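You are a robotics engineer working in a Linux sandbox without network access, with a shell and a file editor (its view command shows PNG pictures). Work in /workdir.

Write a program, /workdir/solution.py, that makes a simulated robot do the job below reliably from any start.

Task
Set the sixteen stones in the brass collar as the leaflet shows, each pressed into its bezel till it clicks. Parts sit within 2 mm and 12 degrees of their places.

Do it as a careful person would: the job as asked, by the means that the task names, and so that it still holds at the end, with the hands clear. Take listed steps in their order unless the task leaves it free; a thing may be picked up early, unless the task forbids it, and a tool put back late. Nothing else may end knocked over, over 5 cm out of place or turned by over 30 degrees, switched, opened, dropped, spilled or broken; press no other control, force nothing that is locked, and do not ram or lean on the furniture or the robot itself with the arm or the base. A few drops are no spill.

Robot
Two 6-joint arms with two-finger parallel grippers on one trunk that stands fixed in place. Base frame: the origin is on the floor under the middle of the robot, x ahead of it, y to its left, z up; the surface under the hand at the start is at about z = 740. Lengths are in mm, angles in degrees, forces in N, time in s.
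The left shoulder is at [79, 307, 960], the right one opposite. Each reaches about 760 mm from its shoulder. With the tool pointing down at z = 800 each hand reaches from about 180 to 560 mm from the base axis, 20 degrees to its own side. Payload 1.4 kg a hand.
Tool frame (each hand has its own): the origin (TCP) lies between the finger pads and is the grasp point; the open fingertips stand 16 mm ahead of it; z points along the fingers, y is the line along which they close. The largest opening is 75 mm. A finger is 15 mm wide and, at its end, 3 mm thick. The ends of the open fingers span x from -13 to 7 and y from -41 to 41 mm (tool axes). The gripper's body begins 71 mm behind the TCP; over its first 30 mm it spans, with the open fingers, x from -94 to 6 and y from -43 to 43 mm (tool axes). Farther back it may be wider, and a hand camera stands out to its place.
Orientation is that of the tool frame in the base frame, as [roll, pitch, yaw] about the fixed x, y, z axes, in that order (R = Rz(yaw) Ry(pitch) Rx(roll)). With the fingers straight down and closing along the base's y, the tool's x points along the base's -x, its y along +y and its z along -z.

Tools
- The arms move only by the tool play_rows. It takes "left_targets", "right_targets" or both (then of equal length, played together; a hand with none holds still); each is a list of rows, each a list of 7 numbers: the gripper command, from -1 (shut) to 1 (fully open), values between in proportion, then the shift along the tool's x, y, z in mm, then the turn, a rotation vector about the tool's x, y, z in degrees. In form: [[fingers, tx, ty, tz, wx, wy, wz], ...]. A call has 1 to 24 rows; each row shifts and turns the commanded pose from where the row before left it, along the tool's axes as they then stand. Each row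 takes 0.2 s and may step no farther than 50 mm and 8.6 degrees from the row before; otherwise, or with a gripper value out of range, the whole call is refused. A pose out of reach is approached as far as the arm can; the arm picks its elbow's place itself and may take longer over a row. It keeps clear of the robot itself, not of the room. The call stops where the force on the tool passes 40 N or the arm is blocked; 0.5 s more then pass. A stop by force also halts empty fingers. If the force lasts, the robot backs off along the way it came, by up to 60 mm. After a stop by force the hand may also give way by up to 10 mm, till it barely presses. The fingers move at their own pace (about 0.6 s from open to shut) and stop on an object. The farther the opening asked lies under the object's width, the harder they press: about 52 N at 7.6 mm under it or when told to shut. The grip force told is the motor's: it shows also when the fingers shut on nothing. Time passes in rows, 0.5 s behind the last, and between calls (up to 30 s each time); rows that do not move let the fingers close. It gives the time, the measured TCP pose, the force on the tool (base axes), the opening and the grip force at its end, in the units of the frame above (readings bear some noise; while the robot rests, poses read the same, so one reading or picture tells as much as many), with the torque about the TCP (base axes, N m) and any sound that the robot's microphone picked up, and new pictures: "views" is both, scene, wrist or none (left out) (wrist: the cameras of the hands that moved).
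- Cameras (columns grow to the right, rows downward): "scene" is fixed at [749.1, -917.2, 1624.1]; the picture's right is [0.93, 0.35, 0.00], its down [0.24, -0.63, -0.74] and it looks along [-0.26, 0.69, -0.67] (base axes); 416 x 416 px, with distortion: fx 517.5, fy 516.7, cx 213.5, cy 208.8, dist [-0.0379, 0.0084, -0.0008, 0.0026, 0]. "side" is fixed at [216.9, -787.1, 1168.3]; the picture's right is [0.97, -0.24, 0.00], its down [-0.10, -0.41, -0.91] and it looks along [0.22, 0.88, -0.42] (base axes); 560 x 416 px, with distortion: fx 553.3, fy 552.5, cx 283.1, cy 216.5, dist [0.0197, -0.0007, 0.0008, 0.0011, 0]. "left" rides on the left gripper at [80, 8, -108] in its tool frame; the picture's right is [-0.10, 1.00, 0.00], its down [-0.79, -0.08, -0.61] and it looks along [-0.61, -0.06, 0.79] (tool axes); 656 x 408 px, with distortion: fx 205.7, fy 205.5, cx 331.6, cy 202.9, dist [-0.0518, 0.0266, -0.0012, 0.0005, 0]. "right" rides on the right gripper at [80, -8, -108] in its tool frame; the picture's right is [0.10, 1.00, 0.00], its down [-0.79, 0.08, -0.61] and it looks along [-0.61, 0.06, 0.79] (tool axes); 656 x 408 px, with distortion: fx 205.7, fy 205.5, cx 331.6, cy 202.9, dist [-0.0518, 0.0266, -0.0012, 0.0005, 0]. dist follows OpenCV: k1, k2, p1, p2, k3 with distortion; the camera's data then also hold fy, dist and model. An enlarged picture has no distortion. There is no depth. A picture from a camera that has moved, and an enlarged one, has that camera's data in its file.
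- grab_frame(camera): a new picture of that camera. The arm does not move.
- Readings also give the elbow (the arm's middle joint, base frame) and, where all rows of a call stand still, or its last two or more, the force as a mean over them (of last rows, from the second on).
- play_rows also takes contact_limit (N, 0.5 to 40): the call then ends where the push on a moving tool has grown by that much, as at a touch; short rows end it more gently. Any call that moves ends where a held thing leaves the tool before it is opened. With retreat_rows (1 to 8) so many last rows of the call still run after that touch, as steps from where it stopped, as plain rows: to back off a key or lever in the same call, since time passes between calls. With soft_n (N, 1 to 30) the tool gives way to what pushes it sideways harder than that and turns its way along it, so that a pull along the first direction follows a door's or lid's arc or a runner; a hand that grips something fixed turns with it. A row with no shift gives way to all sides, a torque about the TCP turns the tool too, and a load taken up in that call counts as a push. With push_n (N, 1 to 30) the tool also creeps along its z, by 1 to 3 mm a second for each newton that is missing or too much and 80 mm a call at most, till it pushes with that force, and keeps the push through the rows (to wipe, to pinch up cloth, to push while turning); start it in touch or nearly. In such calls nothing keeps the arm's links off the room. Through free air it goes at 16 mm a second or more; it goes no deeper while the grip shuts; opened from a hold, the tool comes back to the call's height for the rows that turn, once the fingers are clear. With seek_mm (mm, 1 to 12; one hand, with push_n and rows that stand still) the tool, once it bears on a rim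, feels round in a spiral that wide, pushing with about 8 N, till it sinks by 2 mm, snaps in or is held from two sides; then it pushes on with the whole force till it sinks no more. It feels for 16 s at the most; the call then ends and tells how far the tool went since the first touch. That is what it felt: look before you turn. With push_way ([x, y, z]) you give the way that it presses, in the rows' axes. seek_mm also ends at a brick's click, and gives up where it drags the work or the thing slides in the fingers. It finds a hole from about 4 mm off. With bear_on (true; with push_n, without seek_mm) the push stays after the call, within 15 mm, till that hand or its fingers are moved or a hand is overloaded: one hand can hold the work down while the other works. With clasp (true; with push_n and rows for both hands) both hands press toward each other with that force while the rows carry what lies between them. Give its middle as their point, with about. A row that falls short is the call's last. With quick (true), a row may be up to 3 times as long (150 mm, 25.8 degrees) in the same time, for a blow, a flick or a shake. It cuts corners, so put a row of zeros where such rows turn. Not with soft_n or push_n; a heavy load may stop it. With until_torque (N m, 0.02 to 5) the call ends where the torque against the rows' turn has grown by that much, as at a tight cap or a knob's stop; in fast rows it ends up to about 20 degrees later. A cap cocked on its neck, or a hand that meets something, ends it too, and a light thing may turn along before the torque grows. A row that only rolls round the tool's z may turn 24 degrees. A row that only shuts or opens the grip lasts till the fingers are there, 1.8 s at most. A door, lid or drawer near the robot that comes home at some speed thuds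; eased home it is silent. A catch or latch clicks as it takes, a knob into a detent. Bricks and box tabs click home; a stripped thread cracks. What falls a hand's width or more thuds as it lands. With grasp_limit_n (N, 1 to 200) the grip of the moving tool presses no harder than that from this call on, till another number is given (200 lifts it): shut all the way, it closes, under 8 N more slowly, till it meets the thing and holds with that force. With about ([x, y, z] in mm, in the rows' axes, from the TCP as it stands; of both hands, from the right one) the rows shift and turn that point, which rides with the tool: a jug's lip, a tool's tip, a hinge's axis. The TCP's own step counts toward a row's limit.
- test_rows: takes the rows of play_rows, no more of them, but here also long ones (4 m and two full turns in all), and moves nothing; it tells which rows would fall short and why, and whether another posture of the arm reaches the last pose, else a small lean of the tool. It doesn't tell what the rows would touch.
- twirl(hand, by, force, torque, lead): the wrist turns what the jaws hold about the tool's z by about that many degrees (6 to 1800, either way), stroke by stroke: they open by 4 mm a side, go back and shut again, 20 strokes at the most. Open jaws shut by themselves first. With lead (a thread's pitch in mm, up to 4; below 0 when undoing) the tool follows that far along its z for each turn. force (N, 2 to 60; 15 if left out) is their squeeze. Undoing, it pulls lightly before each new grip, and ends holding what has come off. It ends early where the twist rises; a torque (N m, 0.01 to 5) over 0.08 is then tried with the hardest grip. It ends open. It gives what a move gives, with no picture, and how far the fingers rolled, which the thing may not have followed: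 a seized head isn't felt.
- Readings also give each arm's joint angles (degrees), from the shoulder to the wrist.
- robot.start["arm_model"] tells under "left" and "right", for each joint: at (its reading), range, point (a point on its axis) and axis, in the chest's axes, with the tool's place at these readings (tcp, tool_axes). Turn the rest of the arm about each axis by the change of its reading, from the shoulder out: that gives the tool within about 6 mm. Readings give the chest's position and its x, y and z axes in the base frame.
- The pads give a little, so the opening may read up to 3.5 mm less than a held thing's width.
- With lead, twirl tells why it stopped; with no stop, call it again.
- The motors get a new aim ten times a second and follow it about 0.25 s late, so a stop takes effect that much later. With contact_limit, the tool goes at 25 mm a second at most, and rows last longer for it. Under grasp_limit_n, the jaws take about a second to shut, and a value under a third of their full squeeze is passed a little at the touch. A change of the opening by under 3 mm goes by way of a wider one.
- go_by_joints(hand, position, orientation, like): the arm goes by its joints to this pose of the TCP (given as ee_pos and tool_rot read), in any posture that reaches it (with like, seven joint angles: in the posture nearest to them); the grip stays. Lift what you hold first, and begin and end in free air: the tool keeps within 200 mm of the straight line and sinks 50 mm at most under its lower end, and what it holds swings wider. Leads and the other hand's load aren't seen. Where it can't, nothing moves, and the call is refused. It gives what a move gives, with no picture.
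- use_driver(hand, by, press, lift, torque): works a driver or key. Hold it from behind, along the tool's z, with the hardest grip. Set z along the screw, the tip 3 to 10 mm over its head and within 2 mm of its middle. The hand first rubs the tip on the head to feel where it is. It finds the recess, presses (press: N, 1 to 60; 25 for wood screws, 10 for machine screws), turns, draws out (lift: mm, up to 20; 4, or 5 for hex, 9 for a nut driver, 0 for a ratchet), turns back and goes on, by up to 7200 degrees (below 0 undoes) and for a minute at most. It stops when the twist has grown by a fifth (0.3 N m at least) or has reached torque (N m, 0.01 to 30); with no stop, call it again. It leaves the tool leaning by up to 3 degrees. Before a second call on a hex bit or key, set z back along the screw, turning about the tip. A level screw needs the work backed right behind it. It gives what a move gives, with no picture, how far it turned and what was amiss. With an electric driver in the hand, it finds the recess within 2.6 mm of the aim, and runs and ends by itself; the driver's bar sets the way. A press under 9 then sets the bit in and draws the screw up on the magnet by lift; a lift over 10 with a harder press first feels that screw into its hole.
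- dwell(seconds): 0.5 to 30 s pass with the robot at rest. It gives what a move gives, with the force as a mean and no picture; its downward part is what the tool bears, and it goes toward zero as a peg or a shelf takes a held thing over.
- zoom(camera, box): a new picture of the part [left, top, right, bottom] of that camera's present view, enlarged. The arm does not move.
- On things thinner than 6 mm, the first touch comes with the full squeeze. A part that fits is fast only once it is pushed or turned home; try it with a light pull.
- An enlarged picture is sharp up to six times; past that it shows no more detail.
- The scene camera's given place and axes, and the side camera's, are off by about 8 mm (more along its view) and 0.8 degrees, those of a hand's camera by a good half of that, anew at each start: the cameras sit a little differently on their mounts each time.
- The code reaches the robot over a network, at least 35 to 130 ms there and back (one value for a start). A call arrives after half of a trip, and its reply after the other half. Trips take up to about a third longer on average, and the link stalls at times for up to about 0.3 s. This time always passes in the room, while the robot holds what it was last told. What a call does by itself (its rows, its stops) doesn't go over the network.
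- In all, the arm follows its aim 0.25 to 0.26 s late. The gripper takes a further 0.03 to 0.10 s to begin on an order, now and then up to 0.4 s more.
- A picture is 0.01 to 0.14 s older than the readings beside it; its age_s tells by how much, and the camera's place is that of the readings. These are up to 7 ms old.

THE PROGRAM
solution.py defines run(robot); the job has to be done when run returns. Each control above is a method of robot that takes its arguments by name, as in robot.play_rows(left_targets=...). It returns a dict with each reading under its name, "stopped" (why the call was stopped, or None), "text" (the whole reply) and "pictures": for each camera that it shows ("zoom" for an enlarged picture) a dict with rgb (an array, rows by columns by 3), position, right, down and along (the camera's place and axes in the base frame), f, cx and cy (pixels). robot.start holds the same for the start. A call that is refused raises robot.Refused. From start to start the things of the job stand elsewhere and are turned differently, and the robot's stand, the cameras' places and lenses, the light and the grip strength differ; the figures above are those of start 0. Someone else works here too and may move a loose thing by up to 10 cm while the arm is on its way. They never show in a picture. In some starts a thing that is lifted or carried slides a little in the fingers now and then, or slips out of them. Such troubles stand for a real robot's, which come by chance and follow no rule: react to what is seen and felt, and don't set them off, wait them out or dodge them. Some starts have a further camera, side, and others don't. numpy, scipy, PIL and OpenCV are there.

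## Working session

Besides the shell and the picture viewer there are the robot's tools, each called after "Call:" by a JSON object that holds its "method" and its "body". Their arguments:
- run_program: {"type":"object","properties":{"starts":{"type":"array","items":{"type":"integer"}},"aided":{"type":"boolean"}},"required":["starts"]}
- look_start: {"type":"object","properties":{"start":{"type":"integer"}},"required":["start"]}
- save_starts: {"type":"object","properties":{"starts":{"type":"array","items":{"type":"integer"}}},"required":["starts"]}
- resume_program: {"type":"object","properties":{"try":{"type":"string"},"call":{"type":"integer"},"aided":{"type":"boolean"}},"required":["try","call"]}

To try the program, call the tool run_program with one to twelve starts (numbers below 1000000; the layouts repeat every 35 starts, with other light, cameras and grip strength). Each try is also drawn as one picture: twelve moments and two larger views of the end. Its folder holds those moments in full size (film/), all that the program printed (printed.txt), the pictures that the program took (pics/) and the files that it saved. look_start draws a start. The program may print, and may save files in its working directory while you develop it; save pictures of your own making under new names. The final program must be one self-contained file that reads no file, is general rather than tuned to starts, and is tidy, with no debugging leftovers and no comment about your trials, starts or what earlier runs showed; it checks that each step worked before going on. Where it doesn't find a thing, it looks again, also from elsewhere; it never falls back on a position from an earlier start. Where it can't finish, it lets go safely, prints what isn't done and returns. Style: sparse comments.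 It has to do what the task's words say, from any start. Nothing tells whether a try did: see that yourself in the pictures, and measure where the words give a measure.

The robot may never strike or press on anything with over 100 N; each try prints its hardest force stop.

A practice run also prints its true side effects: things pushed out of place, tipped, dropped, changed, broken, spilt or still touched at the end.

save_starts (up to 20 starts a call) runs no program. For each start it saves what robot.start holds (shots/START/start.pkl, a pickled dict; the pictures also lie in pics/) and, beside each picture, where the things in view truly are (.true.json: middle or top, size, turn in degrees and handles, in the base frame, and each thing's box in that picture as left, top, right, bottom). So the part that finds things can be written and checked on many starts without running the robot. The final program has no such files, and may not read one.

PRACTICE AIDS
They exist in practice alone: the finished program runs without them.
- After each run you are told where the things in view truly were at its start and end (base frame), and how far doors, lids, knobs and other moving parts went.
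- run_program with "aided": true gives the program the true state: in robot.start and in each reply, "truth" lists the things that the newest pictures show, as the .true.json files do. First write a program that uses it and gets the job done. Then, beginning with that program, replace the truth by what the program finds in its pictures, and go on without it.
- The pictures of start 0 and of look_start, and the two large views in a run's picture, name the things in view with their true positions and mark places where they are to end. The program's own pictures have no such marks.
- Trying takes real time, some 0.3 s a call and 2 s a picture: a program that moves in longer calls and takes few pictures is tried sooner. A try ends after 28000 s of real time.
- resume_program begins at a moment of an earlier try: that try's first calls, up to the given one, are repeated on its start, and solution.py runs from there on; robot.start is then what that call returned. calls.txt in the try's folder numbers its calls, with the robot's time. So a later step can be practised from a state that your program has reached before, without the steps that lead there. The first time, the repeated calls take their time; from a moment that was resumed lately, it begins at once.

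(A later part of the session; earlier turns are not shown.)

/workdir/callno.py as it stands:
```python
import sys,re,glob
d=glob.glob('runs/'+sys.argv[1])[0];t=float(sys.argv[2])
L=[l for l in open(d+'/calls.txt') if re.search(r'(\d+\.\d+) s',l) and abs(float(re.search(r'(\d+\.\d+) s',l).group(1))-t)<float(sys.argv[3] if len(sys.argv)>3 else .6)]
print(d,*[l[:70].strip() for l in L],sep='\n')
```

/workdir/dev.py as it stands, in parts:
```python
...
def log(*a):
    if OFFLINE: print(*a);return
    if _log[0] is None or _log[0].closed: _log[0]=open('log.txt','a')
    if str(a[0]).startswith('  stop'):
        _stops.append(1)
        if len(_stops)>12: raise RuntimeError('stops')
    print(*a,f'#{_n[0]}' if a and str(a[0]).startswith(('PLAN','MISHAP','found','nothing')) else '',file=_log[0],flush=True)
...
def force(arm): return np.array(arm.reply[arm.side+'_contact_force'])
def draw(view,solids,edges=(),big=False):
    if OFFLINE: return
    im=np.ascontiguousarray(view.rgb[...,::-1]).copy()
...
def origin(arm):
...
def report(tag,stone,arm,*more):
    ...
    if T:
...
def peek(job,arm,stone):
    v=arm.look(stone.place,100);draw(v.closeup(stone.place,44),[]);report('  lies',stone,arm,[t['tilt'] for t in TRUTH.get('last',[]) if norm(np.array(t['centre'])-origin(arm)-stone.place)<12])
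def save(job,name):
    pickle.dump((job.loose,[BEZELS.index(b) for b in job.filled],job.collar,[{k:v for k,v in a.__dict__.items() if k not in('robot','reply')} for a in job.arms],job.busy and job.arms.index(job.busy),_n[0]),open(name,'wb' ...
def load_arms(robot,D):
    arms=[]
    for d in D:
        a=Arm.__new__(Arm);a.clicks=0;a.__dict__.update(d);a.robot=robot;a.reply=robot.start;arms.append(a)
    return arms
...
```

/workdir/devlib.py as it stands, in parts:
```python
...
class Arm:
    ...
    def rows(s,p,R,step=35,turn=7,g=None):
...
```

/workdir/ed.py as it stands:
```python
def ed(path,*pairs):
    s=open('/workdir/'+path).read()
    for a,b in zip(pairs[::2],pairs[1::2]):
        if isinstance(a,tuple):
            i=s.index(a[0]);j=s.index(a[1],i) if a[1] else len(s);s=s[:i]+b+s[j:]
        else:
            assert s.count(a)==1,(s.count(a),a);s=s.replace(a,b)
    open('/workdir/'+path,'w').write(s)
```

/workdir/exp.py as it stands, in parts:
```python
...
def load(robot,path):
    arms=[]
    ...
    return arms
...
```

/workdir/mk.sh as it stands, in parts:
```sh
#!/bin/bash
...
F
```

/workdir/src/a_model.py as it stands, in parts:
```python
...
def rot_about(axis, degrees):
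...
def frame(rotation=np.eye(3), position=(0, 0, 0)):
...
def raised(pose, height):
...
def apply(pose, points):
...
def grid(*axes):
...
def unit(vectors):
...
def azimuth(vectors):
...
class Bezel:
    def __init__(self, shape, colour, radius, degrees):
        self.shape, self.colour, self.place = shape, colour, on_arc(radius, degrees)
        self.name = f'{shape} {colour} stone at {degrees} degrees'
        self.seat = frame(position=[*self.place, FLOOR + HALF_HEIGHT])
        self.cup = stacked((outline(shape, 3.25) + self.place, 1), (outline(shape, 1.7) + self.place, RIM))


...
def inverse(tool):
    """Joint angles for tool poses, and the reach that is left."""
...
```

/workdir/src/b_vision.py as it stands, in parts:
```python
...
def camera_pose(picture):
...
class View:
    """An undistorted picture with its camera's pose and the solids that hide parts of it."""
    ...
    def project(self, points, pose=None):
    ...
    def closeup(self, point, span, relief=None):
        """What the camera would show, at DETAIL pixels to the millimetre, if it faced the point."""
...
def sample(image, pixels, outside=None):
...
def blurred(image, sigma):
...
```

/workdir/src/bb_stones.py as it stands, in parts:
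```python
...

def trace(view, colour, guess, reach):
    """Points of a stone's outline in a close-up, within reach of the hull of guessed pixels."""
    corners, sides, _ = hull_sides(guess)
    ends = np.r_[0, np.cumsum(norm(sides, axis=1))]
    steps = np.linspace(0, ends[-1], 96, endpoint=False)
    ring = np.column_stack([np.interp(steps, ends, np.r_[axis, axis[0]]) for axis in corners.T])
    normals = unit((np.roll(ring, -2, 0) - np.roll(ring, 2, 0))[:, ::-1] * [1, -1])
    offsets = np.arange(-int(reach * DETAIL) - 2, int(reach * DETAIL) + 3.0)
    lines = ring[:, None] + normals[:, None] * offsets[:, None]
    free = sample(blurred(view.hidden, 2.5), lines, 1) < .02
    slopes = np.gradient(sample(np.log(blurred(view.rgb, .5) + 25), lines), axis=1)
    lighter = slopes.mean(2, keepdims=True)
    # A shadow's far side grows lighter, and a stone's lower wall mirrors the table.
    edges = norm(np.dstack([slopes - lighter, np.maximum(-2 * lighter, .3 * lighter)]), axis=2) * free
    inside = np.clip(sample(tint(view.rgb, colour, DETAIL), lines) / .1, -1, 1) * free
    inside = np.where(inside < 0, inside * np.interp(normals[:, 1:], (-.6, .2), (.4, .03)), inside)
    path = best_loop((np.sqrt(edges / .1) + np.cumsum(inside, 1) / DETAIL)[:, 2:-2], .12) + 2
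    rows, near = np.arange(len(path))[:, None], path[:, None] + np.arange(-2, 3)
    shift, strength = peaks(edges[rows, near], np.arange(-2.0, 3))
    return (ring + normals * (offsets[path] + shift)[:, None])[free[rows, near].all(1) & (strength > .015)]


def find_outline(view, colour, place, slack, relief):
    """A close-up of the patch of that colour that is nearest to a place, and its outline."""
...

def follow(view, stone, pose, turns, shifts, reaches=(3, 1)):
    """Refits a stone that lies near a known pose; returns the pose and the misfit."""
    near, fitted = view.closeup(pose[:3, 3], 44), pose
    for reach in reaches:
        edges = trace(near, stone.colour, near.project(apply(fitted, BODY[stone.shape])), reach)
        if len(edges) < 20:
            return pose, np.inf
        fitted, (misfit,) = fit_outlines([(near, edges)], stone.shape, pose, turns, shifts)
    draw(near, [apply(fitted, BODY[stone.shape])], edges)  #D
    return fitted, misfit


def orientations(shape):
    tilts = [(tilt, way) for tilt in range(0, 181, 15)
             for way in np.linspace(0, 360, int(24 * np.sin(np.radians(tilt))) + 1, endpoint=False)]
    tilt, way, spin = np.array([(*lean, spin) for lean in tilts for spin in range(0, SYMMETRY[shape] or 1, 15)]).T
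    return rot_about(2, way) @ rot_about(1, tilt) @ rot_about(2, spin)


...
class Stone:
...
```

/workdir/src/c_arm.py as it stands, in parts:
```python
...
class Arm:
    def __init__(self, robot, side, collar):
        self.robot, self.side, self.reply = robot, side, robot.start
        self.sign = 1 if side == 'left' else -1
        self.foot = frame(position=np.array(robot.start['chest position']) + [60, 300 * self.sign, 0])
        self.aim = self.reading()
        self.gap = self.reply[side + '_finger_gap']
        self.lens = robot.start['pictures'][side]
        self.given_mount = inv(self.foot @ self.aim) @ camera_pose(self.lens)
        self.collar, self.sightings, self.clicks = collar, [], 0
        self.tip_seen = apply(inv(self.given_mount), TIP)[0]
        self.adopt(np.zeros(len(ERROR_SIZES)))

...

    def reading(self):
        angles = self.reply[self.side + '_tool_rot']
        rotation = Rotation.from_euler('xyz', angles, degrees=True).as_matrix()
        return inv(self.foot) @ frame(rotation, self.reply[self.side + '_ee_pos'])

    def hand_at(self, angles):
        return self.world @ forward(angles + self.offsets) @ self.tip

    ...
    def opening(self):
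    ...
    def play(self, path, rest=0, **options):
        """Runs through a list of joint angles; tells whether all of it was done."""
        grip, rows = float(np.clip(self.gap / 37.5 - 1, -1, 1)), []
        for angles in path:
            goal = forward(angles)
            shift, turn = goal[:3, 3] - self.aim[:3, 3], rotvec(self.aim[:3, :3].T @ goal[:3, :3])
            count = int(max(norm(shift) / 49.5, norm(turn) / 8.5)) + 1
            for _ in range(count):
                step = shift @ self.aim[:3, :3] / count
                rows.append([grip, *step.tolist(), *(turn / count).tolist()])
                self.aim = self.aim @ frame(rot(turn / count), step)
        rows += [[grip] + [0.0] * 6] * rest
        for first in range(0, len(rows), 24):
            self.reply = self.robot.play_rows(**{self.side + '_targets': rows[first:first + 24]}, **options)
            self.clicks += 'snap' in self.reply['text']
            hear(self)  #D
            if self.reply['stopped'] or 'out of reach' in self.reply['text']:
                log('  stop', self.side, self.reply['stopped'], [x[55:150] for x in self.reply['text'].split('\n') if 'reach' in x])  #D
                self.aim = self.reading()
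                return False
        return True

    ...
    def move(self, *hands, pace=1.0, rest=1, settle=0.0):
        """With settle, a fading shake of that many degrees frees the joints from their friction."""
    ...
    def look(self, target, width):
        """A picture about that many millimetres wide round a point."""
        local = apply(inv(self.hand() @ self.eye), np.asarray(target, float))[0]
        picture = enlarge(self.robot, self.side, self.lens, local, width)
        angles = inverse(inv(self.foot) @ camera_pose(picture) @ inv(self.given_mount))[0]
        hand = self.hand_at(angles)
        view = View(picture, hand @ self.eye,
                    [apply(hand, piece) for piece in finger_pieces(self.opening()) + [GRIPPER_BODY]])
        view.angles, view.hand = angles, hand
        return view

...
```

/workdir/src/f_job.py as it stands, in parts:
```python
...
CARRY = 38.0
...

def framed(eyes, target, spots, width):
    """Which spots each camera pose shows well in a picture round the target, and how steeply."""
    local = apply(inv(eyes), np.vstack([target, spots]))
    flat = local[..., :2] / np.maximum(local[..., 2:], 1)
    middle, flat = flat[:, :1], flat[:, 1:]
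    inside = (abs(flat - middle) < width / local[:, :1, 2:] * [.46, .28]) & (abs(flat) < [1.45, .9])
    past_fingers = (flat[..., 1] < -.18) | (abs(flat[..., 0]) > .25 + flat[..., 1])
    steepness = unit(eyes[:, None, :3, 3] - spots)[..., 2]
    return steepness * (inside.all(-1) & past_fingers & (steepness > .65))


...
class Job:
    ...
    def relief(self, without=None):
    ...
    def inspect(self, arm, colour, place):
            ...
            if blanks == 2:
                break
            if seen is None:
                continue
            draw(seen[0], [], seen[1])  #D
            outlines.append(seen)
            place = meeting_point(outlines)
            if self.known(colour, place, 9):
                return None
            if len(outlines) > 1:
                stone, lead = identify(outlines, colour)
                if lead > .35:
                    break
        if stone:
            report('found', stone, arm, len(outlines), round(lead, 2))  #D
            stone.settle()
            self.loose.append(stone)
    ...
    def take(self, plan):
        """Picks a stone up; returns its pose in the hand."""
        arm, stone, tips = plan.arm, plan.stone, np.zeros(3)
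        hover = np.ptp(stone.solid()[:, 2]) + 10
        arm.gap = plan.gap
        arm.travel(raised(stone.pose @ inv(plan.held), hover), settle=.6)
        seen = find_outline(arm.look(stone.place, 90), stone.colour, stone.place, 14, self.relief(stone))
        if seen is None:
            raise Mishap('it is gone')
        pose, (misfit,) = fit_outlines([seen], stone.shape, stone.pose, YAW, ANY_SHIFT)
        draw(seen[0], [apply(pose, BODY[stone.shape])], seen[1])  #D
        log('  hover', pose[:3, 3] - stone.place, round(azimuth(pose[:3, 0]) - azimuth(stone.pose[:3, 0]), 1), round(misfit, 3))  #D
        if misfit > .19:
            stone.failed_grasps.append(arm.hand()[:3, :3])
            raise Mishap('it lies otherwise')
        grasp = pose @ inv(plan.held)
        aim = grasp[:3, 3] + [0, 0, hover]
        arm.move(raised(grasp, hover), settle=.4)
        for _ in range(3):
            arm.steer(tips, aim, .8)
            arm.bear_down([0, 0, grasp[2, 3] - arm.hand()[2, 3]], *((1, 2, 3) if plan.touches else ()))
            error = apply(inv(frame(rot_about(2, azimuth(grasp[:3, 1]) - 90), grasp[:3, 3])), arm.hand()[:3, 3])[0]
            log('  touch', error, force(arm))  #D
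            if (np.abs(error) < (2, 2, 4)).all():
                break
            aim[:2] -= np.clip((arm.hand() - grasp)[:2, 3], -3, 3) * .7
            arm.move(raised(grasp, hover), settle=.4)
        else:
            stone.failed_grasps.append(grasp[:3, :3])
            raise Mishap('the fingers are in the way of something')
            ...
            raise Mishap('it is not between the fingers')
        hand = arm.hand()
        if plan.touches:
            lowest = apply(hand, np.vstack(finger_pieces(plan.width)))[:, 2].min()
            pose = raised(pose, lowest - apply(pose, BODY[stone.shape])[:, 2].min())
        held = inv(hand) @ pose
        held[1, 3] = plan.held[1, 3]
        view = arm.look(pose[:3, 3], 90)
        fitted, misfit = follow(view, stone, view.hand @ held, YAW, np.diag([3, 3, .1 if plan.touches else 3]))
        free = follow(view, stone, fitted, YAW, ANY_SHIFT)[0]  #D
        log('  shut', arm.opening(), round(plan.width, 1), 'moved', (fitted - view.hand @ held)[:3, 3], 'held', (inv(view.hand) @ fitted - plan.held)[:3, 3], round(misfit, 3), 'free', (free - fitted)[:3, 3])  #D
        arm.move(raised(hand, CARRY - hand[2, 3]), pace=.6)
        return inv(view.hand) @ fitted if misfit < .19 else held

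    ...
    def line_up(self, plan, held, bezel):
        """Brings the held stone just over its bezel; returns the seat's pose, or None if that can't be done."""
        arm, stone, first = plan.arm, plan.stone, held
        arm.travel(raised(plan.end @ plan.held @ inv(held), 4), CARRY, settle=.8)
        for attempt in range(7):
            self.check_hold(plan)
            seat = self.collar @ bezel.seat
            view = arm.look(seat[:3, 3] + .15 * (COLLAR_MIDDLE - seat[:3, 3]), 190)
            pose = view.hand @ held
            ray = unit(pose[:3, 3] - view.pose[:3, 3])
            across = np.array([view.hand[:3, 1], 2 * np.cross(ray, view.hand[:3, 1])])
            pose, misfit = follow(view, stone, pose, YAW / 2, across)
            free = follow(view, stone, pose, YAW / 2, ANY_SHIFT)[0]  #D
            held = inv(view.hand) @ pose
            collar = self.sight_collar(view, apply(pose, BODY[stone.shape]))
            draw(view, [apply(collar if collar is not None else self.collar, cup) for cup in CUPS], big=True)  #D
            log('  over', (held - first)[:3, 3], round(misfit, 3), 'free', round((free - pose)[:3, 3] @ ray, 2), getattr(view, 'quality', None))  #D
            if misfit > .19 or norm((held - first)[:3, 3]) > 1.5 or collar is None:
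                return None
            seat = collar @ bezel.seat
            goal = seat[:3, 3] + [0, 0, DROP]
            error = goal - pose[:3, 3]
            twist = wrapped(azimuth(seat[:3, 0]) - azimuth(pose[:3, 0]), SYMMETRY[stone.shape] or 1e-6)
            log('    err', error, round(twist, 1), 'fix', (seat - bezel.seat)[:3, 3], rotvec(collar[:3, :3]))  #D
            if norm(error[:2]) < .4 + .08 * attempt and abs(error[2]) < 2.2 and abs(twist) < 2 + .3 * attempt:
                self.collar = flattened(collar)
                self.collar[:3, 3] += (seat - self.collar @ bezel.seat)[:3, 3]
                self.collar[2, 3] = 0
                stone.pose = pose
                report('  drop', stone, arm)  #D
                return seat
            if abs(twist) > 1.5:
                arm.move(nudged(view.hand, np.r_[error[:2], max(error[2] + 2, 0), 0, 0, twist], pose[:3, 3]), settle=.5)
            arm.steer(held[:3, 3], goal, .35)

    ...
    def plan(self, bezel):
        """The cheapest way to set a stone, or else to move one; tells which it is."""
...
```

```bash
cd /workdir && python - <<'E'
from ed import ed
ed('src/c_arm.py',
"""        self.aim = self.reading()
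        self.gap = self.reply""","""        self.take_reading(robot.start)
        self.aim = self.reading
        self.gap = self.reply""",
"self.robot, self.side, self.reply = robot, side, robot.start","self.robot, self.side = robot, side",
("    def reading(self):","    def hand_at"),
'''    def take_reading(self, reply):
        rotation = Rotation.from_euler('xyz', reply[self.side + '_tool_rot'], degrees=True).as_matrix()
        self.reply, self.reading = reply, inv(self.foot) @ frame(rotation, reply[self.side + '_ee_pos'])

''',
"            self.reply = self.robot.play_rows(**{self.side + '_targets': rows[first:first + 24]}, **options)","            self.take_reading(self.robot.play_rows(**{self.side + '_targets': rows[first:first + 24]}, **options))",
"""        angles = inverse(inv(self.foot) @ camera_pose(picture) @ inv(self.given_mount))[0]
        hand = self.hand_at(angles)
""","""        self.reading = inv(self.foot) @ camera_pose(picture) @ inv(self.given_mount)
        hand = self.hand()
""",
"view.angles, view.hand = angles, hand","view.angles, view.hand = inverse(self.reading)[0], hand")
s=open('src/c_arm.py').read().replace('self.reading()','self.reading');open('src/c_arm.py','w').write(s)
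ed('dev.py',"a.robot=robot;a.reply=robot.start;","a.robot=robot;a.take_reading(robot.start);",
"def save(job",'''def keep(tag,view,stone,pose,arm):
    T=[t for t in TRUTH.get('last',[]) if 'stone' in t['name']]
    t=min(T,key=lambda t:norm(np.array(t['centre'])-origin(arm)-pose[:3,3])) if T else None
    d=dict(view.__dict__);d['rgb']=cv2.imencode('.jpg',view.rgb,[1,97,cv2.IMWRITE_JPEG_SAMPLING_FACTOR,cv2.IMWRITE_JPEG_SAMPLING_FACTOR_444])[1];d['hidden']=cv2.imencode('.png',view.hidden)[1]
    with open('keep.pkl','ab') as f: pickle.dump((tag,_n[0],d,stone.colour,stone.shape,pose,t,origin(arm),arm.side),f)
def kept(run):
    f=open(glob.glob(f'/workdir/runs/{run}*/keep.pkl')[0],'rb')
    while f.peek(1):
        tag,n,d,colour,shape,pose,t,o,side=pickle.load(f);v=View.__new__(View);v.__dict__.update(d);v.rgb=cv2.imdecode(d['rgb'],1);v.hidden=cv2.imdecode(d['hidden'],0)
        yield tag,n,v,Stone(colour,shape,pose),pose,t,o,side
def save(job''')
ed('src/bb_stones.py',
("def trace(view","    offsets = np.arange(-int(reach"),
'''def round_hull(pixels, values):
    """Values at even steps along the hull of their pixels, and the hull's normals there."""
    order = cv2.convexHull(pixels.astype(np.float32), returnPoints=False)[:, 0]
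    corners = np.c_[pixels, values][np.r_[order, order[0]]]
    ends = np.r_[0, np.cumsum(norm(np.diff(corners[:, :2], axis=0), axis=1))]
    ring = np.column_stack([np.interp(np.linspace(0, ends[-1], 96, endpoint=False), ends, axis) for axis in corners.T])
    return ring[:, 2:], unit((np.roll(ring, -2, 0) - np.roll(ring, 2, 0))[:, 1::-1] * [1, -1])


def trace(view, colour, guess, reach):
    """Points of a stone's outline in a close-up, within reach of the hull of guessed pixels."""
    ring, normals = round_hull(guess, guess)
''',
("def follow(view","def orientations"),
'''def follow(view, stone, pose, way, doubt, turn_doubt):
    """Finds a held stone by its sharp edges, along a way from where it is thought to be.

    Returns its pose, and how plainly the weaker of its upper and lower edges shows.
    """
    near, solid, middle = view.closeup(pose[:3, 3], 44), apply(pose, BODY[stone.shape]), pose[:3, 3]
    ring, normals = round_hull(near.project(solid), solid)
    logs = np.log(blurred(near.rgb, .8) + 25)
    down, right = np.gradient(logs - blurred(logs, 3.5), axis=(0, 1))
    way = way / norm(np.cross(way, near.pose[:3, 2]))
    turns = np.arange(-4, 5) * turn_doubt * .75 if SYMMETRY[stone.shape] else [0]
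    along, aside, turn = grid(np.arange(-6, 6.01, .12), np.arange(-.6, .61, .2), turns).T
    places = middle + np.outer(along, way) + np.outer(aside, view.hand[:3, 1])
    poses = frame(rot_about(2, turn) @ pose[:3, :3], places)
    pixels = near.project(apply(poses @ inv(pose), ring))
    down, right = sample(down, pixels), sample(right, pixels)
    x, y = normals.T[..., None]
    sharp = np.maximum(norm(right * x + down * y, axis=2) - norm(right * y - down * x, axis=2), 0)
    free = sample(blurred(near.hidden, 2.5), pixels, 1) < .05
    merits = np.where(free, sharp / (sharp + .012), .25)
    costs = np.minimum((along / doubt) ** 2 / 2, 4) + (aside / .4) ** 2 / 2 + (turn / turn_doubt) ** 2 / 2
    best = (merits.sum(1) - costs).argmax()
    draw(near, [apply(poses[best], BODY[stone.shape])], pixels[best][free[best] & (merits[best] > .3)])  #D
    return poses[best], min(merits[best, normals[:, 1] * sign > .7].mean() for sign in (1, -1))


''')
ed('src/f_job.py',
("        fitted, misfit = follow(view, stone, view.hand @ held","        arm.move(raised(hand, CARRY"),
'''        keep('shut', view, stone, view.hand @ held, arm)  #D
        way = rot_about(2, azimuth(hand[:3, 1]))[:, 1] if plan.touches else upward(view, pose)
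        fitted, plainness = follow(view, stone, view.hand @ held, way, 1.2, 2)
        log('  shut', arm.opening(), round(plan.width, 1), 'moved', (fitted - view.hand @ held)[:3, 3], round(azimuth(fitted[:3, 0]) - azimuth((view.hand @ held)[:3, 0]), 1), 'held', (inv(view.hand) @ fitted - plan.held)[:3, 3], round(plainness, 2))  #D
''',
"return inv(view.hand) @ fitted if misfit < .19 else held","return inv(view.hand) @ fitted",
("            ray = unit(pose[:3, 3] - view.pose","            held = inv(view.hand) @ pose"),
'''            keep('over', view, stone, pose, arm)  #D
            pose, plainness = follow(view, stone, pose, upward(view, pose), .4, 1)
''',
("            log('  over'","                return None"),
'''            log('  over', (held - first)[:3, 3], round(plainness, 2), getattr(view, 'quality', [0, 0])[0])  #D
            if norm((held - first)[:3, 3]) > 1.5 or collar is None:
''',
"def framed(eyes",'''def upward(view, pose):
    """The way in which a held stone can move, as far as the hand's camera can tell."""
    return np.cross(unit(pose[:3, 3] - view.pose[:3, 3]), view.hand[:3, 1])


def framed(eyes''',
"""        draw(seen[0], [apply(pose, BODY[stone.shape])], seen[1])  #D
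        log('  hover'""","""        draw(seen[0], [apply(pose, BODY[stone.shape])], seen[1])  #D
        keep('hover', view, stone, pose, arm)  #D
        log('  hover'""",
"        seen = find_outline(arm.look(stone.place, 90), stone.colour, stone.place, 14, self.relief(stone))","        view = arm.look(stone.place, 90)\n        seen = find_outline(view, stone.colour, stone.place, 14, self.relief(stone))",
"""        for _ in range(3):
            log('  press', apply(arm.hand(), point)[0] - top, force(arm), arm.clicks - clicks)  #D
            if arm.clicks == clicks:
""","""        for _ in range(3):
            log('  press', apply(arm.hand(), point)[0] - top, force(arm), arm.clicks - clicks) if _ == 0 or arm.clicks == clicks else 0  #D
            if arm.clicks == clicks:
""",
"                report('  drop', stone, arm)  #D","                report('  drop', stone, arm)  #D\n                keep('drop', view, stone, pose - frame(position=(seat - bezel.seat)[:3, 3]) + np.eye(4), arm)  #D")
E
grep -n "reading()" src/*.py dev.py; ./mk.sh job 025_start1 0 16; python callno.py 025_start1 427.9
```

```text
runs/025_start1
208 427.9 s play_rows
209 428.0 s zoom
```

```bash
cd /workdir && for d in runs/022_*; do stat -c '%w %y %n' $d/log.txt | cut -c12-19,47-55,72-; done; nproc
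```

```text
07:54:32 07:57:40 runs/022_start1/log.txt
07:54:32 07:57:43 runs/022_start13/log.txt
07:55:00 07:58:06 runs/022_start24/log.txt
07:54:31 07:57:49 runs/022_start26/log.txt
07:55:00 07:57:54 runs/022_start29/log.txt
07:54:57 07:58:03 runs/022_start8/log.txt
07:54:32 07:57:49 runs/022_start9/log.txt
2
```

Call:
{"method": "resume_program", "body": {"try": "025_start1", "call": 208, "aided": true}}

```text
start 1: the program ran to its end; ended at 2103 s after 1160 calls; force stops 0; side effects: none; picture: runs/026_start1/film.png
truly, at the start (base frame, mm): small round red stone middle [465.0, 492.0, 746.0], turned 71.0 degrees; square blue stone middle [402.0, 67.0, 746.0], turned 8.0 degrees; small round white stone middle [353.0, 435.0, 746.0], turned 25.0 degrees; large round red stone middle [532.0, -60.0, 758.0], turned 6.0 degrees; small round white stone middle [506.0, 508.0, 746.0], turned 58.0 degrees; square blue stone middle [308.0, 35.0, 746.0], turned 28.0 degrees; small round red stone middle [628.0, 351.0, 758.0], turned 34.0 degrees; small round teal stone middle [626.0, 408.0, 758.0], turned 110.0 degrees; oval orange stone middle [574.0, 354.0, 758.0], turned 41.0 degrees; large round teal stone middle [513.0, -124.0, 758.0], turned 14.0 degrees; oval blue stone middle [605.0, -29.0, 758.0], turned -88.0 degrees; teardrop teal stone middle [392.0, 409.0, 746.0], turned -177.0 degrees; oval blue stone middle [411.0, -174.0, 746.0], turned -84.0 degrees; large round teal stone middle [365.0, 367.0, 746.0], turned 168.0 degrees; oval orange stone middle [441.0, -60.0, 758.0], turned 57.0 degrees; small round teal stone middle [713.0, -153.0, 746.0], turned -22.0 degrees
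truly, at the end (base frame, mm): small round red stone middle [568.0, 231.0, 760.0], turned -39.0 degrees; square blue stone middle [538.0, 94.0, 760.0], turned 91.0 degrees; small round white stone middle [516.0, 121.0, 760.0], turned -81.0 degrees; large round red stone middle [508.0, 155.0, 760.0], turned 39.0 degrees; small round white stone middle [515.0, 189.0, 760.0], turned -77.0 degrees; square blue stone middle [537.0, 216.0, 760.0], turned 90.0 degrees; small round red stone middle [569.0, 80.0, 760.0], turned 72.0 degrees; small round teal stone middle [550.0, 261.0, 760.0], turned 47.0 degrees; oval orange stone middle [520.0, 65.0, 760.0], turned 92.0 degrees; large round teal stone middle [495.0, 90.0, 760.0], turned 26.0 degrees; oval blue stone middle [479.0, 189.0, 760.0], turned -88.0 degrees; teardrop teal stone middle [470.0, 155.0, 760.0], turned -90.0 degrees; oval blue stone middle [479.0, 120.0, 760.0], turned -91.0 degrees; large round teal stone middle [494.0, 220.0, 760.0], turned 33.0 degrees; oval orange stone middle [519.0, 245.0, 760.0], turned 91.0 degrees; small round teal stone middle [551.0, 50.0, 760.0], turned 5.0 degrees
```

```bash
cd /workdir && grep -v -e '^SAVE' -e heard runs/026_start1/log.txt | cut -c1-150 | sed 's/ stone at / /; s/ degrees//' | head -330 | grep -v -e '  touch' -e '  hover' -e '  press' | awk '{printf "%s\n",$0}' | cut -c1-125
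```

```text
PLAN teardrop teal 0 left relay [-196.  263.   -5.] (-252, -36)->(-105, 49) held [-11.6  -1.1  -7.8] gap 35 cost 14.2 tilt 17
  shut 18.2 19.4 moved [-0.3  0.2  0. ] 1.5 held [0.2 0.2 0.2] 0.41 
found teardrop teal [-207.  -44.   -2.] t88 2 0.38 | d [-2.6  1.5  2.4] yaw -92.6  #39
PLAN teardrop teal 0 right relay [-207.  -44.   -4.] (73, 49)->(-240, -36) held [-5.  -0.1 -6.3] gap 42 cost 6.5 tilt 89->4 t
  shut 23.1 25.8 moved [-0.1 -2.6 -0. ] 1.5 held [ 0.5 -0.6 -0.5] 0.68 
found teardrop teal [-241. -196.   -5.] t0 2 0.6 | d [-2.7 -1.9  0.6] yaw 179.7  #43
PLAN teardrop teal 0 left direct [-241. -196.   -6.] (-50, 2)->(0, 2) held [-10.2  -0.   -5.6] gap 35 cost 1.4 tilt 0->0 t 52
  shut 17.4 19.1 moved [ 0.8 -0.9  0. ] 0.0 held [-0.3  0.   0.2] 0.82 
  over [0.1 0.  0.1] 0.77 329 
    err [-0.1  0.4 -2.3] -0.8 fix [-0.1 -0.2  0.9] [-0.   0.  -0.1] 
  over [-0.  -0.4  0. ] 0.75 327 
    err [ 0.1  0.7 -1.3] -0.0 fix [ 0.3 -0.1  0.9] [-0.  0. -0.] 
  over [-0.  -0.4  0. ] 0.74 326 
    err [-0.4  0.3 -0.1] 0.7 fix [0.  0.2 0.7] [-0.   0.1 -0. ] 
  drop teardrop teal [-116.   -0.   16.] t0 | d [-1.1  1.   0.9] yaw 179.3  
  lies teardrop teal [-116.    0.    8.] t0 [0] | d [-0.5  1.2 -0.8] yaw -179.0  
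PLAN large red 0 left direct [ -57. -218.    6.] (-31, 30)->(0, 30) held [-4.7  0.  -4.2] gap 36 cost 2.6 tilt 0->0 t 574.6 #
  shut 18.7 20.0 moved [-0.2  0.1  0. ] 0.0 held [ 1.7 -0.  -0.9] 0.73 
  over [-0.2  0.  -0.1] 0.69 513 
    err [ 0.4 -0.3 -1.8] -0.0 fix [-0.3 -0.   1.5] [-0.   0.1  0.1] 
  over [-0.2 -0.2 -0.1] 0.68 503 
    err [ 0.   0.7 -0.1] 0.0 fix [-0.3  0.2  1.1] [-0.1  0.1  0.1] 
  over [ 0.3 -0.2  0.2] 0.72 493 
    err [ 0.4 -0.3  1.8] -0.0 fix [-0.3  0.5  1.3] [-0.1  0.1  0.1] 
  drop large red [-79.   1.  15.] t0 | d [-1.7  0.7  1.5] yaw -0.0  
  lies large red [-78.   0.   9.] t0 [0] | d [-0.3  1.5 -0.2] yaw 0.0  
PLAN oval blue 18 left direct [  17. -189.    6.] (3, 43)->(0, 43) held [-4.1  0.  -4.4] gap 30 cost 3.7 tilt 0->0 t 637.2 #6
  shut 12.5 14.0 moved [-2.   0.3 -0. ] 1.5 held [ 1.1  0.4 -1. ] 0.6 
  over [ 0.2 -0.2  0.1] 0.59 309 
    err [-0.7  0.8 -0.6] 0.2 fix [-0.1  0.5  1.8] [-0.   0.3  0.1] 
  over [-0.3 -0.2 -0.2] 0.45 294 
    err [-0.3  0.3 -0.8] 0.1 fix [-0.1  0.8  1.5] [-0.1  0.2  0.2] 
  drop oval blue [-107.   35.   17.] t0 | d [-4.8  2.2  3.4] yaw 1.1  
  lies oval blue [-107.   36.    9.] t0 [8] | d [-2.   2.5  0. ] yaw -0.8  
PLAN oval blue -18 right direct [-180. -334.   -6.] (7, 37)->(0, 37) held [-3.6  0.  -4.8] gap 30 cost 3.8 tilt 0->0 t 684.9 
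  shut 12.5 14.0 moved [-0.4  0.2 -0. ] 0.0 held [-0.6  0.2  0.5] 0.68 
  over [ 0.2 -0.   0.1] 0.77 276 
    err [-0.2 -1.   2. ] -1.0 fix [-0.4 -0.5  3.1] [0.2 0.3 0. ] 
   steer left [-0.5 -1.9 -2.9] 
  over [-0.3  0.2 -0.2] 0.66 303 
    err [-1.8 -0.5 -3.2] -0.7 fix [-0.5 -0.4  2.9] [0.2 0.3 0.1] 
  over [-0. -0.  0.] 0.6 293 
    err [-0.8  0.1 -2. ] 0.0 fix [-0.6 -0.4  2.8] [0.2 0.3 0.1] 
  over [-0.1 -0.2 -0.1] 0.67 279 
    err [-0.3  0.6 -0.4] 0.1 fix [-0.5 -0.4  2.8] [0.2 0.3 0.1] 
  over [-0.2 -0.2 -0.1] 0.77 284 
    err [-0.3 -0.4 -0.3] 0.7 fix [-0.3 -0.7  2.8] [0.2 0.3 0. ] 
  drop oval blue [-107.  -35.   18.] t0 | d [-1.  -1.1  3.1] yaw 0.3  
  lies oval blue [-107.  -35.   10.] t0 [0] | d [-0.3 -0.4  1.3] yaw 1.0  
PLAN small white 26 left direct [-80. 356.  -6.] (-240, 2)->(-15, 2) held [-6.2  0.  -5.8] gap 31 cost 1.2 tilt 0->0 t 748.0 
  shut 13.8 15.0 moved [-1.6  2.9  0. ] 0.0 held [-2.8  0.   0.1] 0.76 
  over [-0.2  0.  -0.1] 0.65 459 
    err [-0.9  0.2 -2.9] 0.0 fix [-0.5 -0.5  0.7] [ 0.1 -0.1  0.1] 
  over [-0.2  0.  -0.1] 0.65 444 
    err [ 0.2 -0.5 -0.9] -0.0 fix [-0.7 -1.2  0.2] [ 0.1 -0.   0. ] 
   steer left [0.3 1.2 0. ] 
  over [-0.2 -0.2 -0.1] 0.65 442 
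    err [0.7 1.  1.9] -0.0 fix [-0.3  0.1  0.9] [ 0.1 -0.1  0.2] 
  over [-0.2 -0.2 -0.1] 0.7 439 
    err [ 0.5 -0.4  1.3] 0.0 fix [-0.   0.4  1.2] [ 0.1 -0.2  0.2] 
  drop small white [-71.  35.  15.] t0 | d [0.4 1.  1.9] yaw -0.0  
  lies small white [-70.  35.   9.] t0 [0] | d [ 0.9  1.6 -0.3] yaw 0.0  
PLAN small white -26 left direct [-169.  336.   -6.] (-235, 2)->(15, 2) held [-6.2 -0.  -5.8] gap 31 cost 1.2 tilt 0->0 t 815
  shut 13.8 15.0 moved [-1.6  2.3  0. ] 0.0 held [-1.8  0.   0.1] 0.73 
  over [ 0.1 -0.2  0.1] 0.59 368 
    err [ 0.6  1.  -1.7] 0.0 fix [0.3 0.1 1.4] [-0.2 -0.   0.1] 
  over [ 0.1 -0.2  0.1] 0.61 366 
    err [0.2 0.5 0.6] -0.0 fix [0.7 0.4 1.5] [-0.1 -0.   0.1] 
   steer left [ 0.3 -0.4 -1. ] 
  over [-0.1  0.  -0.1] 0.58 376 
    err [-0.4 -0.  -1.7] -0.0 fix [0.5 0.5 1. ] [-0.1 -0.   0.1] 
  drop small white [-69. -34.  18.] t0 | d [0.8 0.3 1.7] yaw -0.0  
  lies small white [-70. -34.   8.] t0 [0] | d [ 1.4  0.3 -0.5] yaw 0.0  
PLAN large teal 36 left direct [-223.  214.   -6.] (-256, 2)->(-30, 2) held [-6.2  0.  -5.8] gap 36 cost 1.5 tilt 0->0 t 867.
  shut 18.5 20.0 moved [-0.4  1.6  0. ] 0.0 held [-1.5  0.   0.1] 0.83 
  over [-0.  0. -0.] 0.74 242 
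    err [-1.2 -1.  -3.4] -0.0 fix [-0.7 -0.2  0.8] [ 0.2 -0.1  0.2] 
  over [-0.  0. -0.] 0.75 243 
    err [-0.  -0.8  0.3] 0.0 fix [-0.9  0.2  0.7] [ 0.2 -0.1  0.2] 
  over [ 0.1 -0.   0.1] 0.81 242 
    err [ 0.  -0.8  0.4] 0.0 fix [-1.   0.2  0.7] [ 0.2 -0.1  0.2] 
   steer left [-0.6  0.2  0. ] 
  over [0.1 0.2 0.1] 0.77 232 
    err [-0.7 -1.4  0.4] 0.0 fix [-0.9 -0.2  0.6] [ 0.2 -0.1  0.2] 
  over [ 0.1 -0.   0.1] 0.77 225 
    err [ 0.2 -0.9  0.6] 0.0 fix [-1.  -0.5  0.4] [ 0.2 -0.1  0.2] 
  over [ 0.1 -0.   0.1] 0.81 223 
    err [ 0.  -0.8  0.5] -0.0 fix [-0.8 -0.5  0.6] [ 0.2 -0.1  0.2] 
  drop large teal [-92.  66.  15.] t0 | d [-0.8  1.4  2. ] yaw 0.0  
  lies large teal [-92.  66.   8.] t0 [0] | d [-0.8  0.6 -0.9] yaw -0.0  
PLAN large teal -36 right direct [ -76. -283.    6.] (17, 30)->(30, 30) held [-4.7  0.  -4.2] gap 36 cost 2.6 tilt 0->0 t 933
  shut 18.7 20.0 moved [-1.8 -0.4 -0. ] 0.0 held [ 1.2  0.2 -0.7] 0.57 
  over [ 0. -0. -0.] 0.74 274 
    err [-0.8 -1.3 -3.3] 0.0 fix [-0.5 -0.7  1.7] [0.1 0.  0. ] 
   steer left [0.6 0.3 0. ] 
  over [ 0.2 -0.2  0.1] 0.78 251 
    err [0.2 0.9 0.4] -0.0 fix [-1.2  0.1  2. ] [0.1 0.  0. ] 
  over [ 0.1 -0.4  0.1] 0.7 241 
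    err [ 0.8 -0.2  1.2] 0.0 fix [-0.7 -0.1  2.3] [0.2 0.  0. ] 
  over [0.2 0.  0.1] 0.65 261 
    err [ 0.5 -0.6 -1.1] -0.0 fix [-0.7 -0.1  2.5] [ 0.1 -0.   0. ] 
  over [ 0.1 -0.4  0.1] 0.72 260 
    err [ 0.2 -0.3 -1.4] 0.0 fix [-0.7 -0.1  2.4] [ 0.1 -0.   0. ] 
  drop large teal [-92. -66.  19.] t0 | d [-2.9 -2.   3.7] yaw -0.0  
  lies large teal [-92. -66.  10.] t0 [0] | d [-0.7 -0.2  0.9] yaw 0.0  
PLAN square blue 52 left direct [-281. -121.   -6.] (-106, 2)->(-45, 2) held [-6.2  0.  -5.8] gap 35 cost 1.5 tilt 0->0 t 999
  shut 17.9 19.1 moved [-0.4 -1.9 -0. ] 1.5 held [-1.5  0.2  0.1] 0.85 
  over [0.1 0.  0.1] 0.77 290 
    err [ 0.2 -0.8 -2.7] 0.3 fix [-0.5  0.1  0.9] [ 0.2 -0.2  0.2] 
  over [0.1 0.  0.1] 0.83 294 
    err [-0.5 -0.6 -0.3] 0.3 fix [-0.7  0.4  0.5] [ 0.2 -0.1  0.2] 
   steer left [0.8 0.7 0.2] 
  over [ 0.3 -0.2  0.2] 0.76 278 
    err [ 1.  -1.9  2.2] 1.1 fix [-0.5  1.   0.7] [ 0.2 -0.1  0.3] 
  over [ 0.1 -0.   0.1] 0.76 265 
    err [ 0.  -1.8  2.2] 1.8 fix [-0.4  0.3  1.4] [ 0.2 -0.3  0.2] 
  over [0.1 0.  0.1] 0.79 300 
    err [ 0.  -0.7 -0.4] 0.0 fix [-0.1  1.   1. ] [ 0.2 -0.3  0.3] 
  drop square blue [-48.  63.  16.] t0 | d [-0.1  3.2  2.4] yaw 0.3  
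  lies square blue [-48.  62.   9.] t0 [0] | d [ 0.9  2.5 -0.5] yaw 0.3  
PLAN square blue -52 left direct [-187.  -88.   -6.] (-37, 12)->(45, 12) held [-11.    0.   -3.8] gap 27 cost 2.8 tilt 0->0 t
  shut 18.2 19.1 moved [ 0.3 -0.2  0. ] -1.5 held [-2.   0.   0.4] 0.77 
  over [-0.1  0.2 -0.1] 0.78 327 
    err [-1.   1.1 -4.2] -0.3 fix [0.3 0.5 1.8] [-0.3 -0.   0.1] 
   steer left [ 1.  -0.9  0.6] 
  over [-0.1  0.2 -0.1] 0.73 313 
    err [-1.4  1.3 -0.1] -1.0 fix [-0.1  1.   1.8] [-0.3  0.   0.1] 
   steer left [-0.4 -0.1  0. ] 
  over [-0.1  0.2 -0.1] 0.72 319 
    err [-0.6  0.9 -0.5] -1.0 fix [0.1 1.2 1.4] [-0.3 -0.   0.1] 
   steer left [-0.9 -0.4 -0.4] 
  over [-0.1  0.2 -0.1] 0.73 318 
    err [-0.3  0.5 -1.2] -2.6 fix [0.1 1.1 1.4] [-0.3  0.   0.1] 
  drop square blue [-48. -61.  18.] t0 | d [0.4 0.1 2.6] yaw 0.6  
  lies square blue [-48. -60.   9.] t0 [0] | d [ 1.1  0.7 -0.1] yaw -1.9  
PLAN small teal 72 left direct [ 39. 255.   6.] (19, 22)->(-45, 22) held [-4.1  0.  -4.8] gap 31 cost 1.9 tilt 0->0 t 1135.0 
  shut 13.3 15.0 moved [0.1 0.3 0. ] 0.0 held [-2.3  0.2  0.9] 0.81 
  over [-0.1 -0.2 -0.1] 0.74 194 
    err [-0.1 -4.1  0.7] 0.0 fix [-1.5 -1.1  0.9] [ 0.1 -0.2 -0. ] 
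  over [-0.1 -0.2 -0.1] 0.74 186 
    err [ 0.1 -0.8  2.1] -0.0 fix [-1.3 -1.4  1.1] [ 0.1 -0.2 -0.1] 
  over [-0.1 -0.2 -0.1] 0.73 184 
    err [ 0.1 -0.7  2.1] -0.0 fix [-1.3 -1.2  1.3] [ 0.1 -0.2 -0. ] 
   steer left [-1.3 -0.1  0. ] 
  over [-0.1 -0.2 -0.1] 0.75 181 
    err [ 2.  -0.7  1.3] 0.0 fix [-1.4 -0.7  1.2] [ 0.2 -0.2  0. ] 
  over [-0.1 -0.2 -0.1] 0.63 179 
    err [ 0.2 -0.7  0.9] -0.0 fix [-1.2 -0.6  1.4] [ 0.1 -0.2  0. ] 
   steer left [-0.5 -0.   0. ] 
  over [-0.1 -0.4 -0.1] 0.69 186 
    err [-0.4 -0.5  0.8] 0.0 fix [-1.2 -0.6  1.2] [ 0.1 -0.2  0.1] 
  drop small teal [-35. 107.  15.] t0 | d [-1.5  1.9  2.5] yaw -0.0  
  lies small teal [-36. 106.   9.] t0 [0] | d [ 0.1  1.4 -0.3] yaw -0.0  
PLAN small teal -72 right direct [ 127. -312.   -6.] (12, 49)->(45, 49) held [-4.5  0.  -3.9] gap 31 cost 4.2 tilt 0->0 t 120
  shut 13.5 15.0 moved [-6.9 -1.7 -0. ] 0.0 held [ 4.1  0.2 -4.5] 0.6 
  over [-0.2  0.  -0.1] 0.63 70 
    err [ 0.1  1.9 -2.4] 0.0 fix [-1.5  0.8  0.6] [-0.9  0.7  0.4] 
  over [-0.3 -0.4 -0.2] 0.63 63 
    err [-0.5  0.8 -1.8] 0.0 fix [-2.3  1.5  0.5] [-0.7  0.5  0.1] 
  over [ 0.5 -0.2  0.3] 0.75 51 
    err [ 1.2 -0.7  0.6] -0.0 fix [-1.9  0.8  0.6] [-1.2  0.8  0.5] 
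   steer left [-1.2  0.9  0. ] 
  over [ 0.3 -0.6  0.2] 0.71 64 
    err [-0.6  0.4 -0.6] -0.0 fix [-2.1  1.6  1.5] [ 0.3 -0.   0.4] 
   steer left [0.4 0.4 0. ] 
  over [ 0.3 -0.6  0.2] 0.71 68 
    err [ 0.7 -0.5 -1.5] 0.0 fix [-2.1  1.8  1. ] [ 0.3 -0.   0.3] 
  over [ 0.3 -0.8  0.2] 0.75 69 
    err [ 0.6 -0.3 -1.7] 0.0 fix [-1.9  1.6  0.8] [0.3 0.  0.4] 
  drop small teal [ -37. -105.   18.] t0 | d [-4.2 -4.1  1.5] yaw -0.0  
  lies small teal [ -37. -105.    8.] t0 [1] | d [-1.6 -1.4 -1.7] yaw -0.0  
PLAN oval orange 54 left direct [-149. -218.    6.] (-33, 12)->(0, 12) held [-5.2  0.  -5. ] gap 30 cost 1.8 tilt 0->0 t 1279
  shut 12.7 14.0 moved [ 1.3 -0.8  0. ] 1.5 held [-1.   0.   0.3] 0.84 
  over [-0.1  0.  -0.1] 0.86 88 
    err [ 1.9 -1.2 -3.4] -0.8 fix [-0.6  0.2  1.3] [ 0.1 -0.   0.4] 
  over [-0.1  0.  -0.1] 0.74 98 
    err [-0.1 -1.  -0.3] 0.7 fix [-0.7 -0.5  0.9] [ 0.1 -0.   0.4] 
   steer left [-0.7  0.1  0. ] 
  over [ 4.9 -0.6  3.3] 0.35 85 
found oval orange [-218.  -29.   -4.] t0 2 1.24 | d [-2.   1.3  2.1] yaw 0.2  #193
PLAN oval orange 54 left direct [-218.  -29.   -6.] (0, 2)->(0, 2) held [-6.2  0.  -5.8] gap 30 cost 1.7 tilt 0->0 t 1350.7 #
  shut 12.5 14.0 moved [0.1 0.  0. ] 0.0 held [0.7 0.  0. ] 0.75 
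  over [4.9 0.  3.3] 0.35 70 
found oval orange [-219. -178.   -4.] t0 2 0.64 | d [-1.7 -0.3  2.4] yaw -1.9  #199
PLAN oval orange 54 left direct [-219. -178.   -6.] (-5, 2)->(0, 2) held [-6.2  0.  -5.8] gap 30 cost 1.7 tilt 0->0 t 1403.8 
  shut 12.5 14.0 moved [ 0.4 -0.   0. ] 0.0 held [0.5 0.  0.1] 0.74 
  over [3.9 0.2 2.6] 0.27 63 
found oval orange [-220. -172.   -3.] t0 2 0.66 | d [-2.4  0.2  2.8] yaw -2.3  #205
PLAN oval orange 54 left direct [-220. -172.   -6.] (-8, 2)->(0, 2) held [-6.2  0.  -5.8] gap 30 cost 1.7 tilt 0->0 t 1451.0 
  shut 12.5 14.0 moved [-0.7  0.1  0. ] 0.0 held [ 1. -0.  0.] 0.76 
  over [4.9 0.4 3.3] 0.26 69 
found oval orange [-220. -176.   -4.] t0 2 0.56 | d [-2.1  0.1  2.5] yaw -3.2  #211
PLAN oval orange 54 left direct [-220. -176.   -6.] (-7, 2)->(0, 2) held [-6.2  0.  -5.8] gap 30 cost 1.7 tilt 0->0 t 1504.0 
  shut 12.5 14.0 moved [ 0.7 -0.3  0. ] 0.0 held [ 0.1 -0.2  0.1] 0.81 
  over [4.9 0.  3.3] 0.3 85 
found oval orange [-222. -174.   -3.] t0 2 0.65 | d [-2.3 -0.3  2.8] yaw -2.0  #217
PLAN oval orange 54 left direct [-222. -174.   -6.] (-7, 2)->(0, 2) held [-6.2 -0.  -5.8] gap 30 cost 1.7 tilt 0->0 t 1550.1 
  shut 12.5 14.0 moved [0.  0.2 0. ] 1.5 held [0.1 0.2 0. ] 0.7 
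  over [ 0.  -0.2 -0. ] 0.64 83 
    err [ 3.4 -0.8 -2.7] 0.9 fix [-0.6 -0.9  1. ] [ 0.2 -0.   0.4] 
   steer left [ 0.8 -0.2  0. ] 
  over [ 0.1 -0.2  0.1] 0.84 87 
    err [-0.7  0.4  1.3] 1.7 fix [-0.8 -0.2  0.6] [0.  0.  0.4] 
  over [-0.  -0.2  0. ] 0.62 78 
    err [ 0.2 -0.6 -0.6] 0.8 fix [-0.2 -0.9  0.9] [0.1 0.  0.4] 
  over [ 0.1 -0.2  0.1] 0.73 88 
    err [-0.2  0.1 -0.6] 0.8 fix [-0.7 -0.9  0.9] [ 0.2 -0.   0.4] 
  drop oval orange [-67.  90.  17.] t0 | d [-0.7  1.1  1.5] yaw -0.4  
  lies oval orange [-67.  90.   8.] t0 [0] | d [ 0.1  1.2 -0.6] yaw -0.6  
PLAN oval orange -54 left direct [-13. 200.   6.] (-49, 12)->(0, 12) held [-5.2  0.  -5. ] gap 30 cost 1.9 tilt 0->0 t 1610.4
  shut 12.7 14.0 moved [ 1.1 -1.3  0. ] -1.5 held [-2.6 -0.   0.5] 0.91 
  over [ 0.  0. -0.] 0.7 111 
    err [-0.1 -0.3 -1.2] -0.8 fix [ 0.5 -0.4  1.8] [-0.2  0.3  0.3] 
  drop oval orange [-66. -91.  18.] t0 | d [-0.5 -0.2  3. ] yaw 0.2  
  lies oval orange [-66. -91.   9.] t0 [0] | d [ 0.4 -0.5  0.3] yaw -0.7  
PLAN small red 78 left direct [-121.  339.   -6.] (41, 12)->(-60, 12) held [-5.2  0.  -5. ] gap 31 cost 1.6 tilt 0->0 t 1650.
  shut 13.5 15.0 moved [-0.7 -0.5  0. ] 0.0 held [ 1.3  0.  -0.2] 0.74 
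  over [ 0.   0.2 -0. ] 0.75 193 
    err [-1.2 -2.1 -2.9] -0.0 fix [-0.8 -0.5  0.8] [ 0.1 -0.1  0.3] 
   steer left [-0.8  0.1  0. ] 
  over [ 0.1 -0.   0.1] 0.69 192 
    err [-0.8 -1.7  0.1] 0.0 fix [-0.6 -0.8  0.5] [ 0.1 -0.1  0.3] 
   steer left [-0.4 -0.4  0. ] 
  over [ 5.1 -0.4  3.4] 0.37 180 
found small red [-232.  -78.   -4.] t0 2 1.0 | d [-2.2  0.8  2.2] yaw 0.0  #243
PLAN small red 78 left direct [-232.  -78.   -6.] (-28, 12)->(-60, 12) held [-5.2  0.  -5. ] gap 31 cost 1.6 tilt 0->0 t 1714
  shut 13.5 15.0 moved [-0.7  0.9 -0. ] 0.0 held [ 1.3  0.4 -0.2] 0.76 
  over [-0.3 -0.2 -0.2] 0.75 195 
    err [ 1.  -1.5 -3.5] 0.0 fix [-0.7 -0.1  0.9] [ 0.1 -0.2  0.3] 
  over [ 4.7 -0.2  3.1] 0.4 164 
found small red [-230.  -80.   -4.] t0 2 0.95 | d [-2.3  0.9  2. ] yaw -0.0  #251
PLAN small red 78 left direct [-230.  -80.   -6.] (-28, 12)->(-60, 12) held [-5.2 -0.  -5. ] gap 31 cost 1.6 tilt 0->0 t 1764
  shut 13.8 15.0 moved [-1.2  0.7  0. ] 0.0 held [ 2.2  0.  -0.4] 0.76 
  over [-0.6  0.  -0.4] 0.69 196 
    err [-1.3 -0.4 -5. ] 0.0 fix [-0.6 -0.2  0.9] [ 0.1 -0.2  0.3] 
  over [-0.5  0.  -0.3] 0.73 187 
    err [-0.3 -1.3 -0.3] -0.0 fix [-0.4 -0.1  0.7] [ 0.1 -0.1  0.4] 
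  over [-0.5  0.  -0.3] 0.61 187 
    err [-0.3 -1.3  0.4] 0.0 fix [-0.7 -0.1  0.4] [ 0.1 -0.1  0.4] 
   steer left [ 0.5 -0.5  0. ] 
  over [-0.5 -0.2 -0.3] 0.69 187 
    err [ 0.6 -2.   2.3] -0.0 fix [-0.5 -0.3  0.9] [ 0.1 -0.2  0.3] 
   steer left [ 0.8 -0.3  0.5] 
  over [-0.4 -0.2 -0.3] 0.66 183 
    err [-0.  -1.7  0.6] 0.0 fix [-0.7 -0.3  1.2] [ 0.1 -0.1  0.3] 
   steer left [0.3 0.3 0. ] 
  over [-0.4 -0.2 -0.3] 0.67 185 
    err [-0.3 -1.6  0.3] -0.0 fix [-0.9 -0.4  0.7] [ 0.1 -0.1  0.3] 
  over [-0.4 -0.2 -0.3] 0.71 185 
    err [-0.3 -1.6  0.3] -0.0 fix [-0.5 -0.9  0.7] [ 0.1 -0.1  0.3] 
found small red [-231.  -78.   -4.] t0 2 1.02 | d [-1.9  0.2  2.1] yaw -0.0  #269
PLAN small red 78 left direct [-231.  -78.   -6.] (-27, 12)->(-60, 12) held [-5.2  0.  -5. ] gap 31 cost 1.6 tilt 0->0 t 1851
  shut 13.5 15.0 moved [-0.5  0.5 -0. ] 0.0 held [ 2.5  0.2 -0.4] 0.73 
  over [-0.4  0.2 -0.3] 0.72 153 
    err [-2.1 -1.8 -2.9] 0.0 fix [-1.4 -1.5  0.7] [ 0.1 -0.   0.2] 
   steer left [-0.5  0.4  0. ] 
  over [-0.4 -0.2 -0.3] 0.72 188 
    err [ 0.3 -0.4 -0.2] 0.0 fix [-0.8 -1.2  0.5] [ 0.1 -0.   0.2] 
   steer left [-0.9 -1.1  0.6] 
  over [-0.3 -0.2 -0.2] 0.74 164 
    err [ 1.  -1.7 -0.3] 0.0 fix [-1.2 -1.2  0.5] [ 0.1 -0.1  0.3] 
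```

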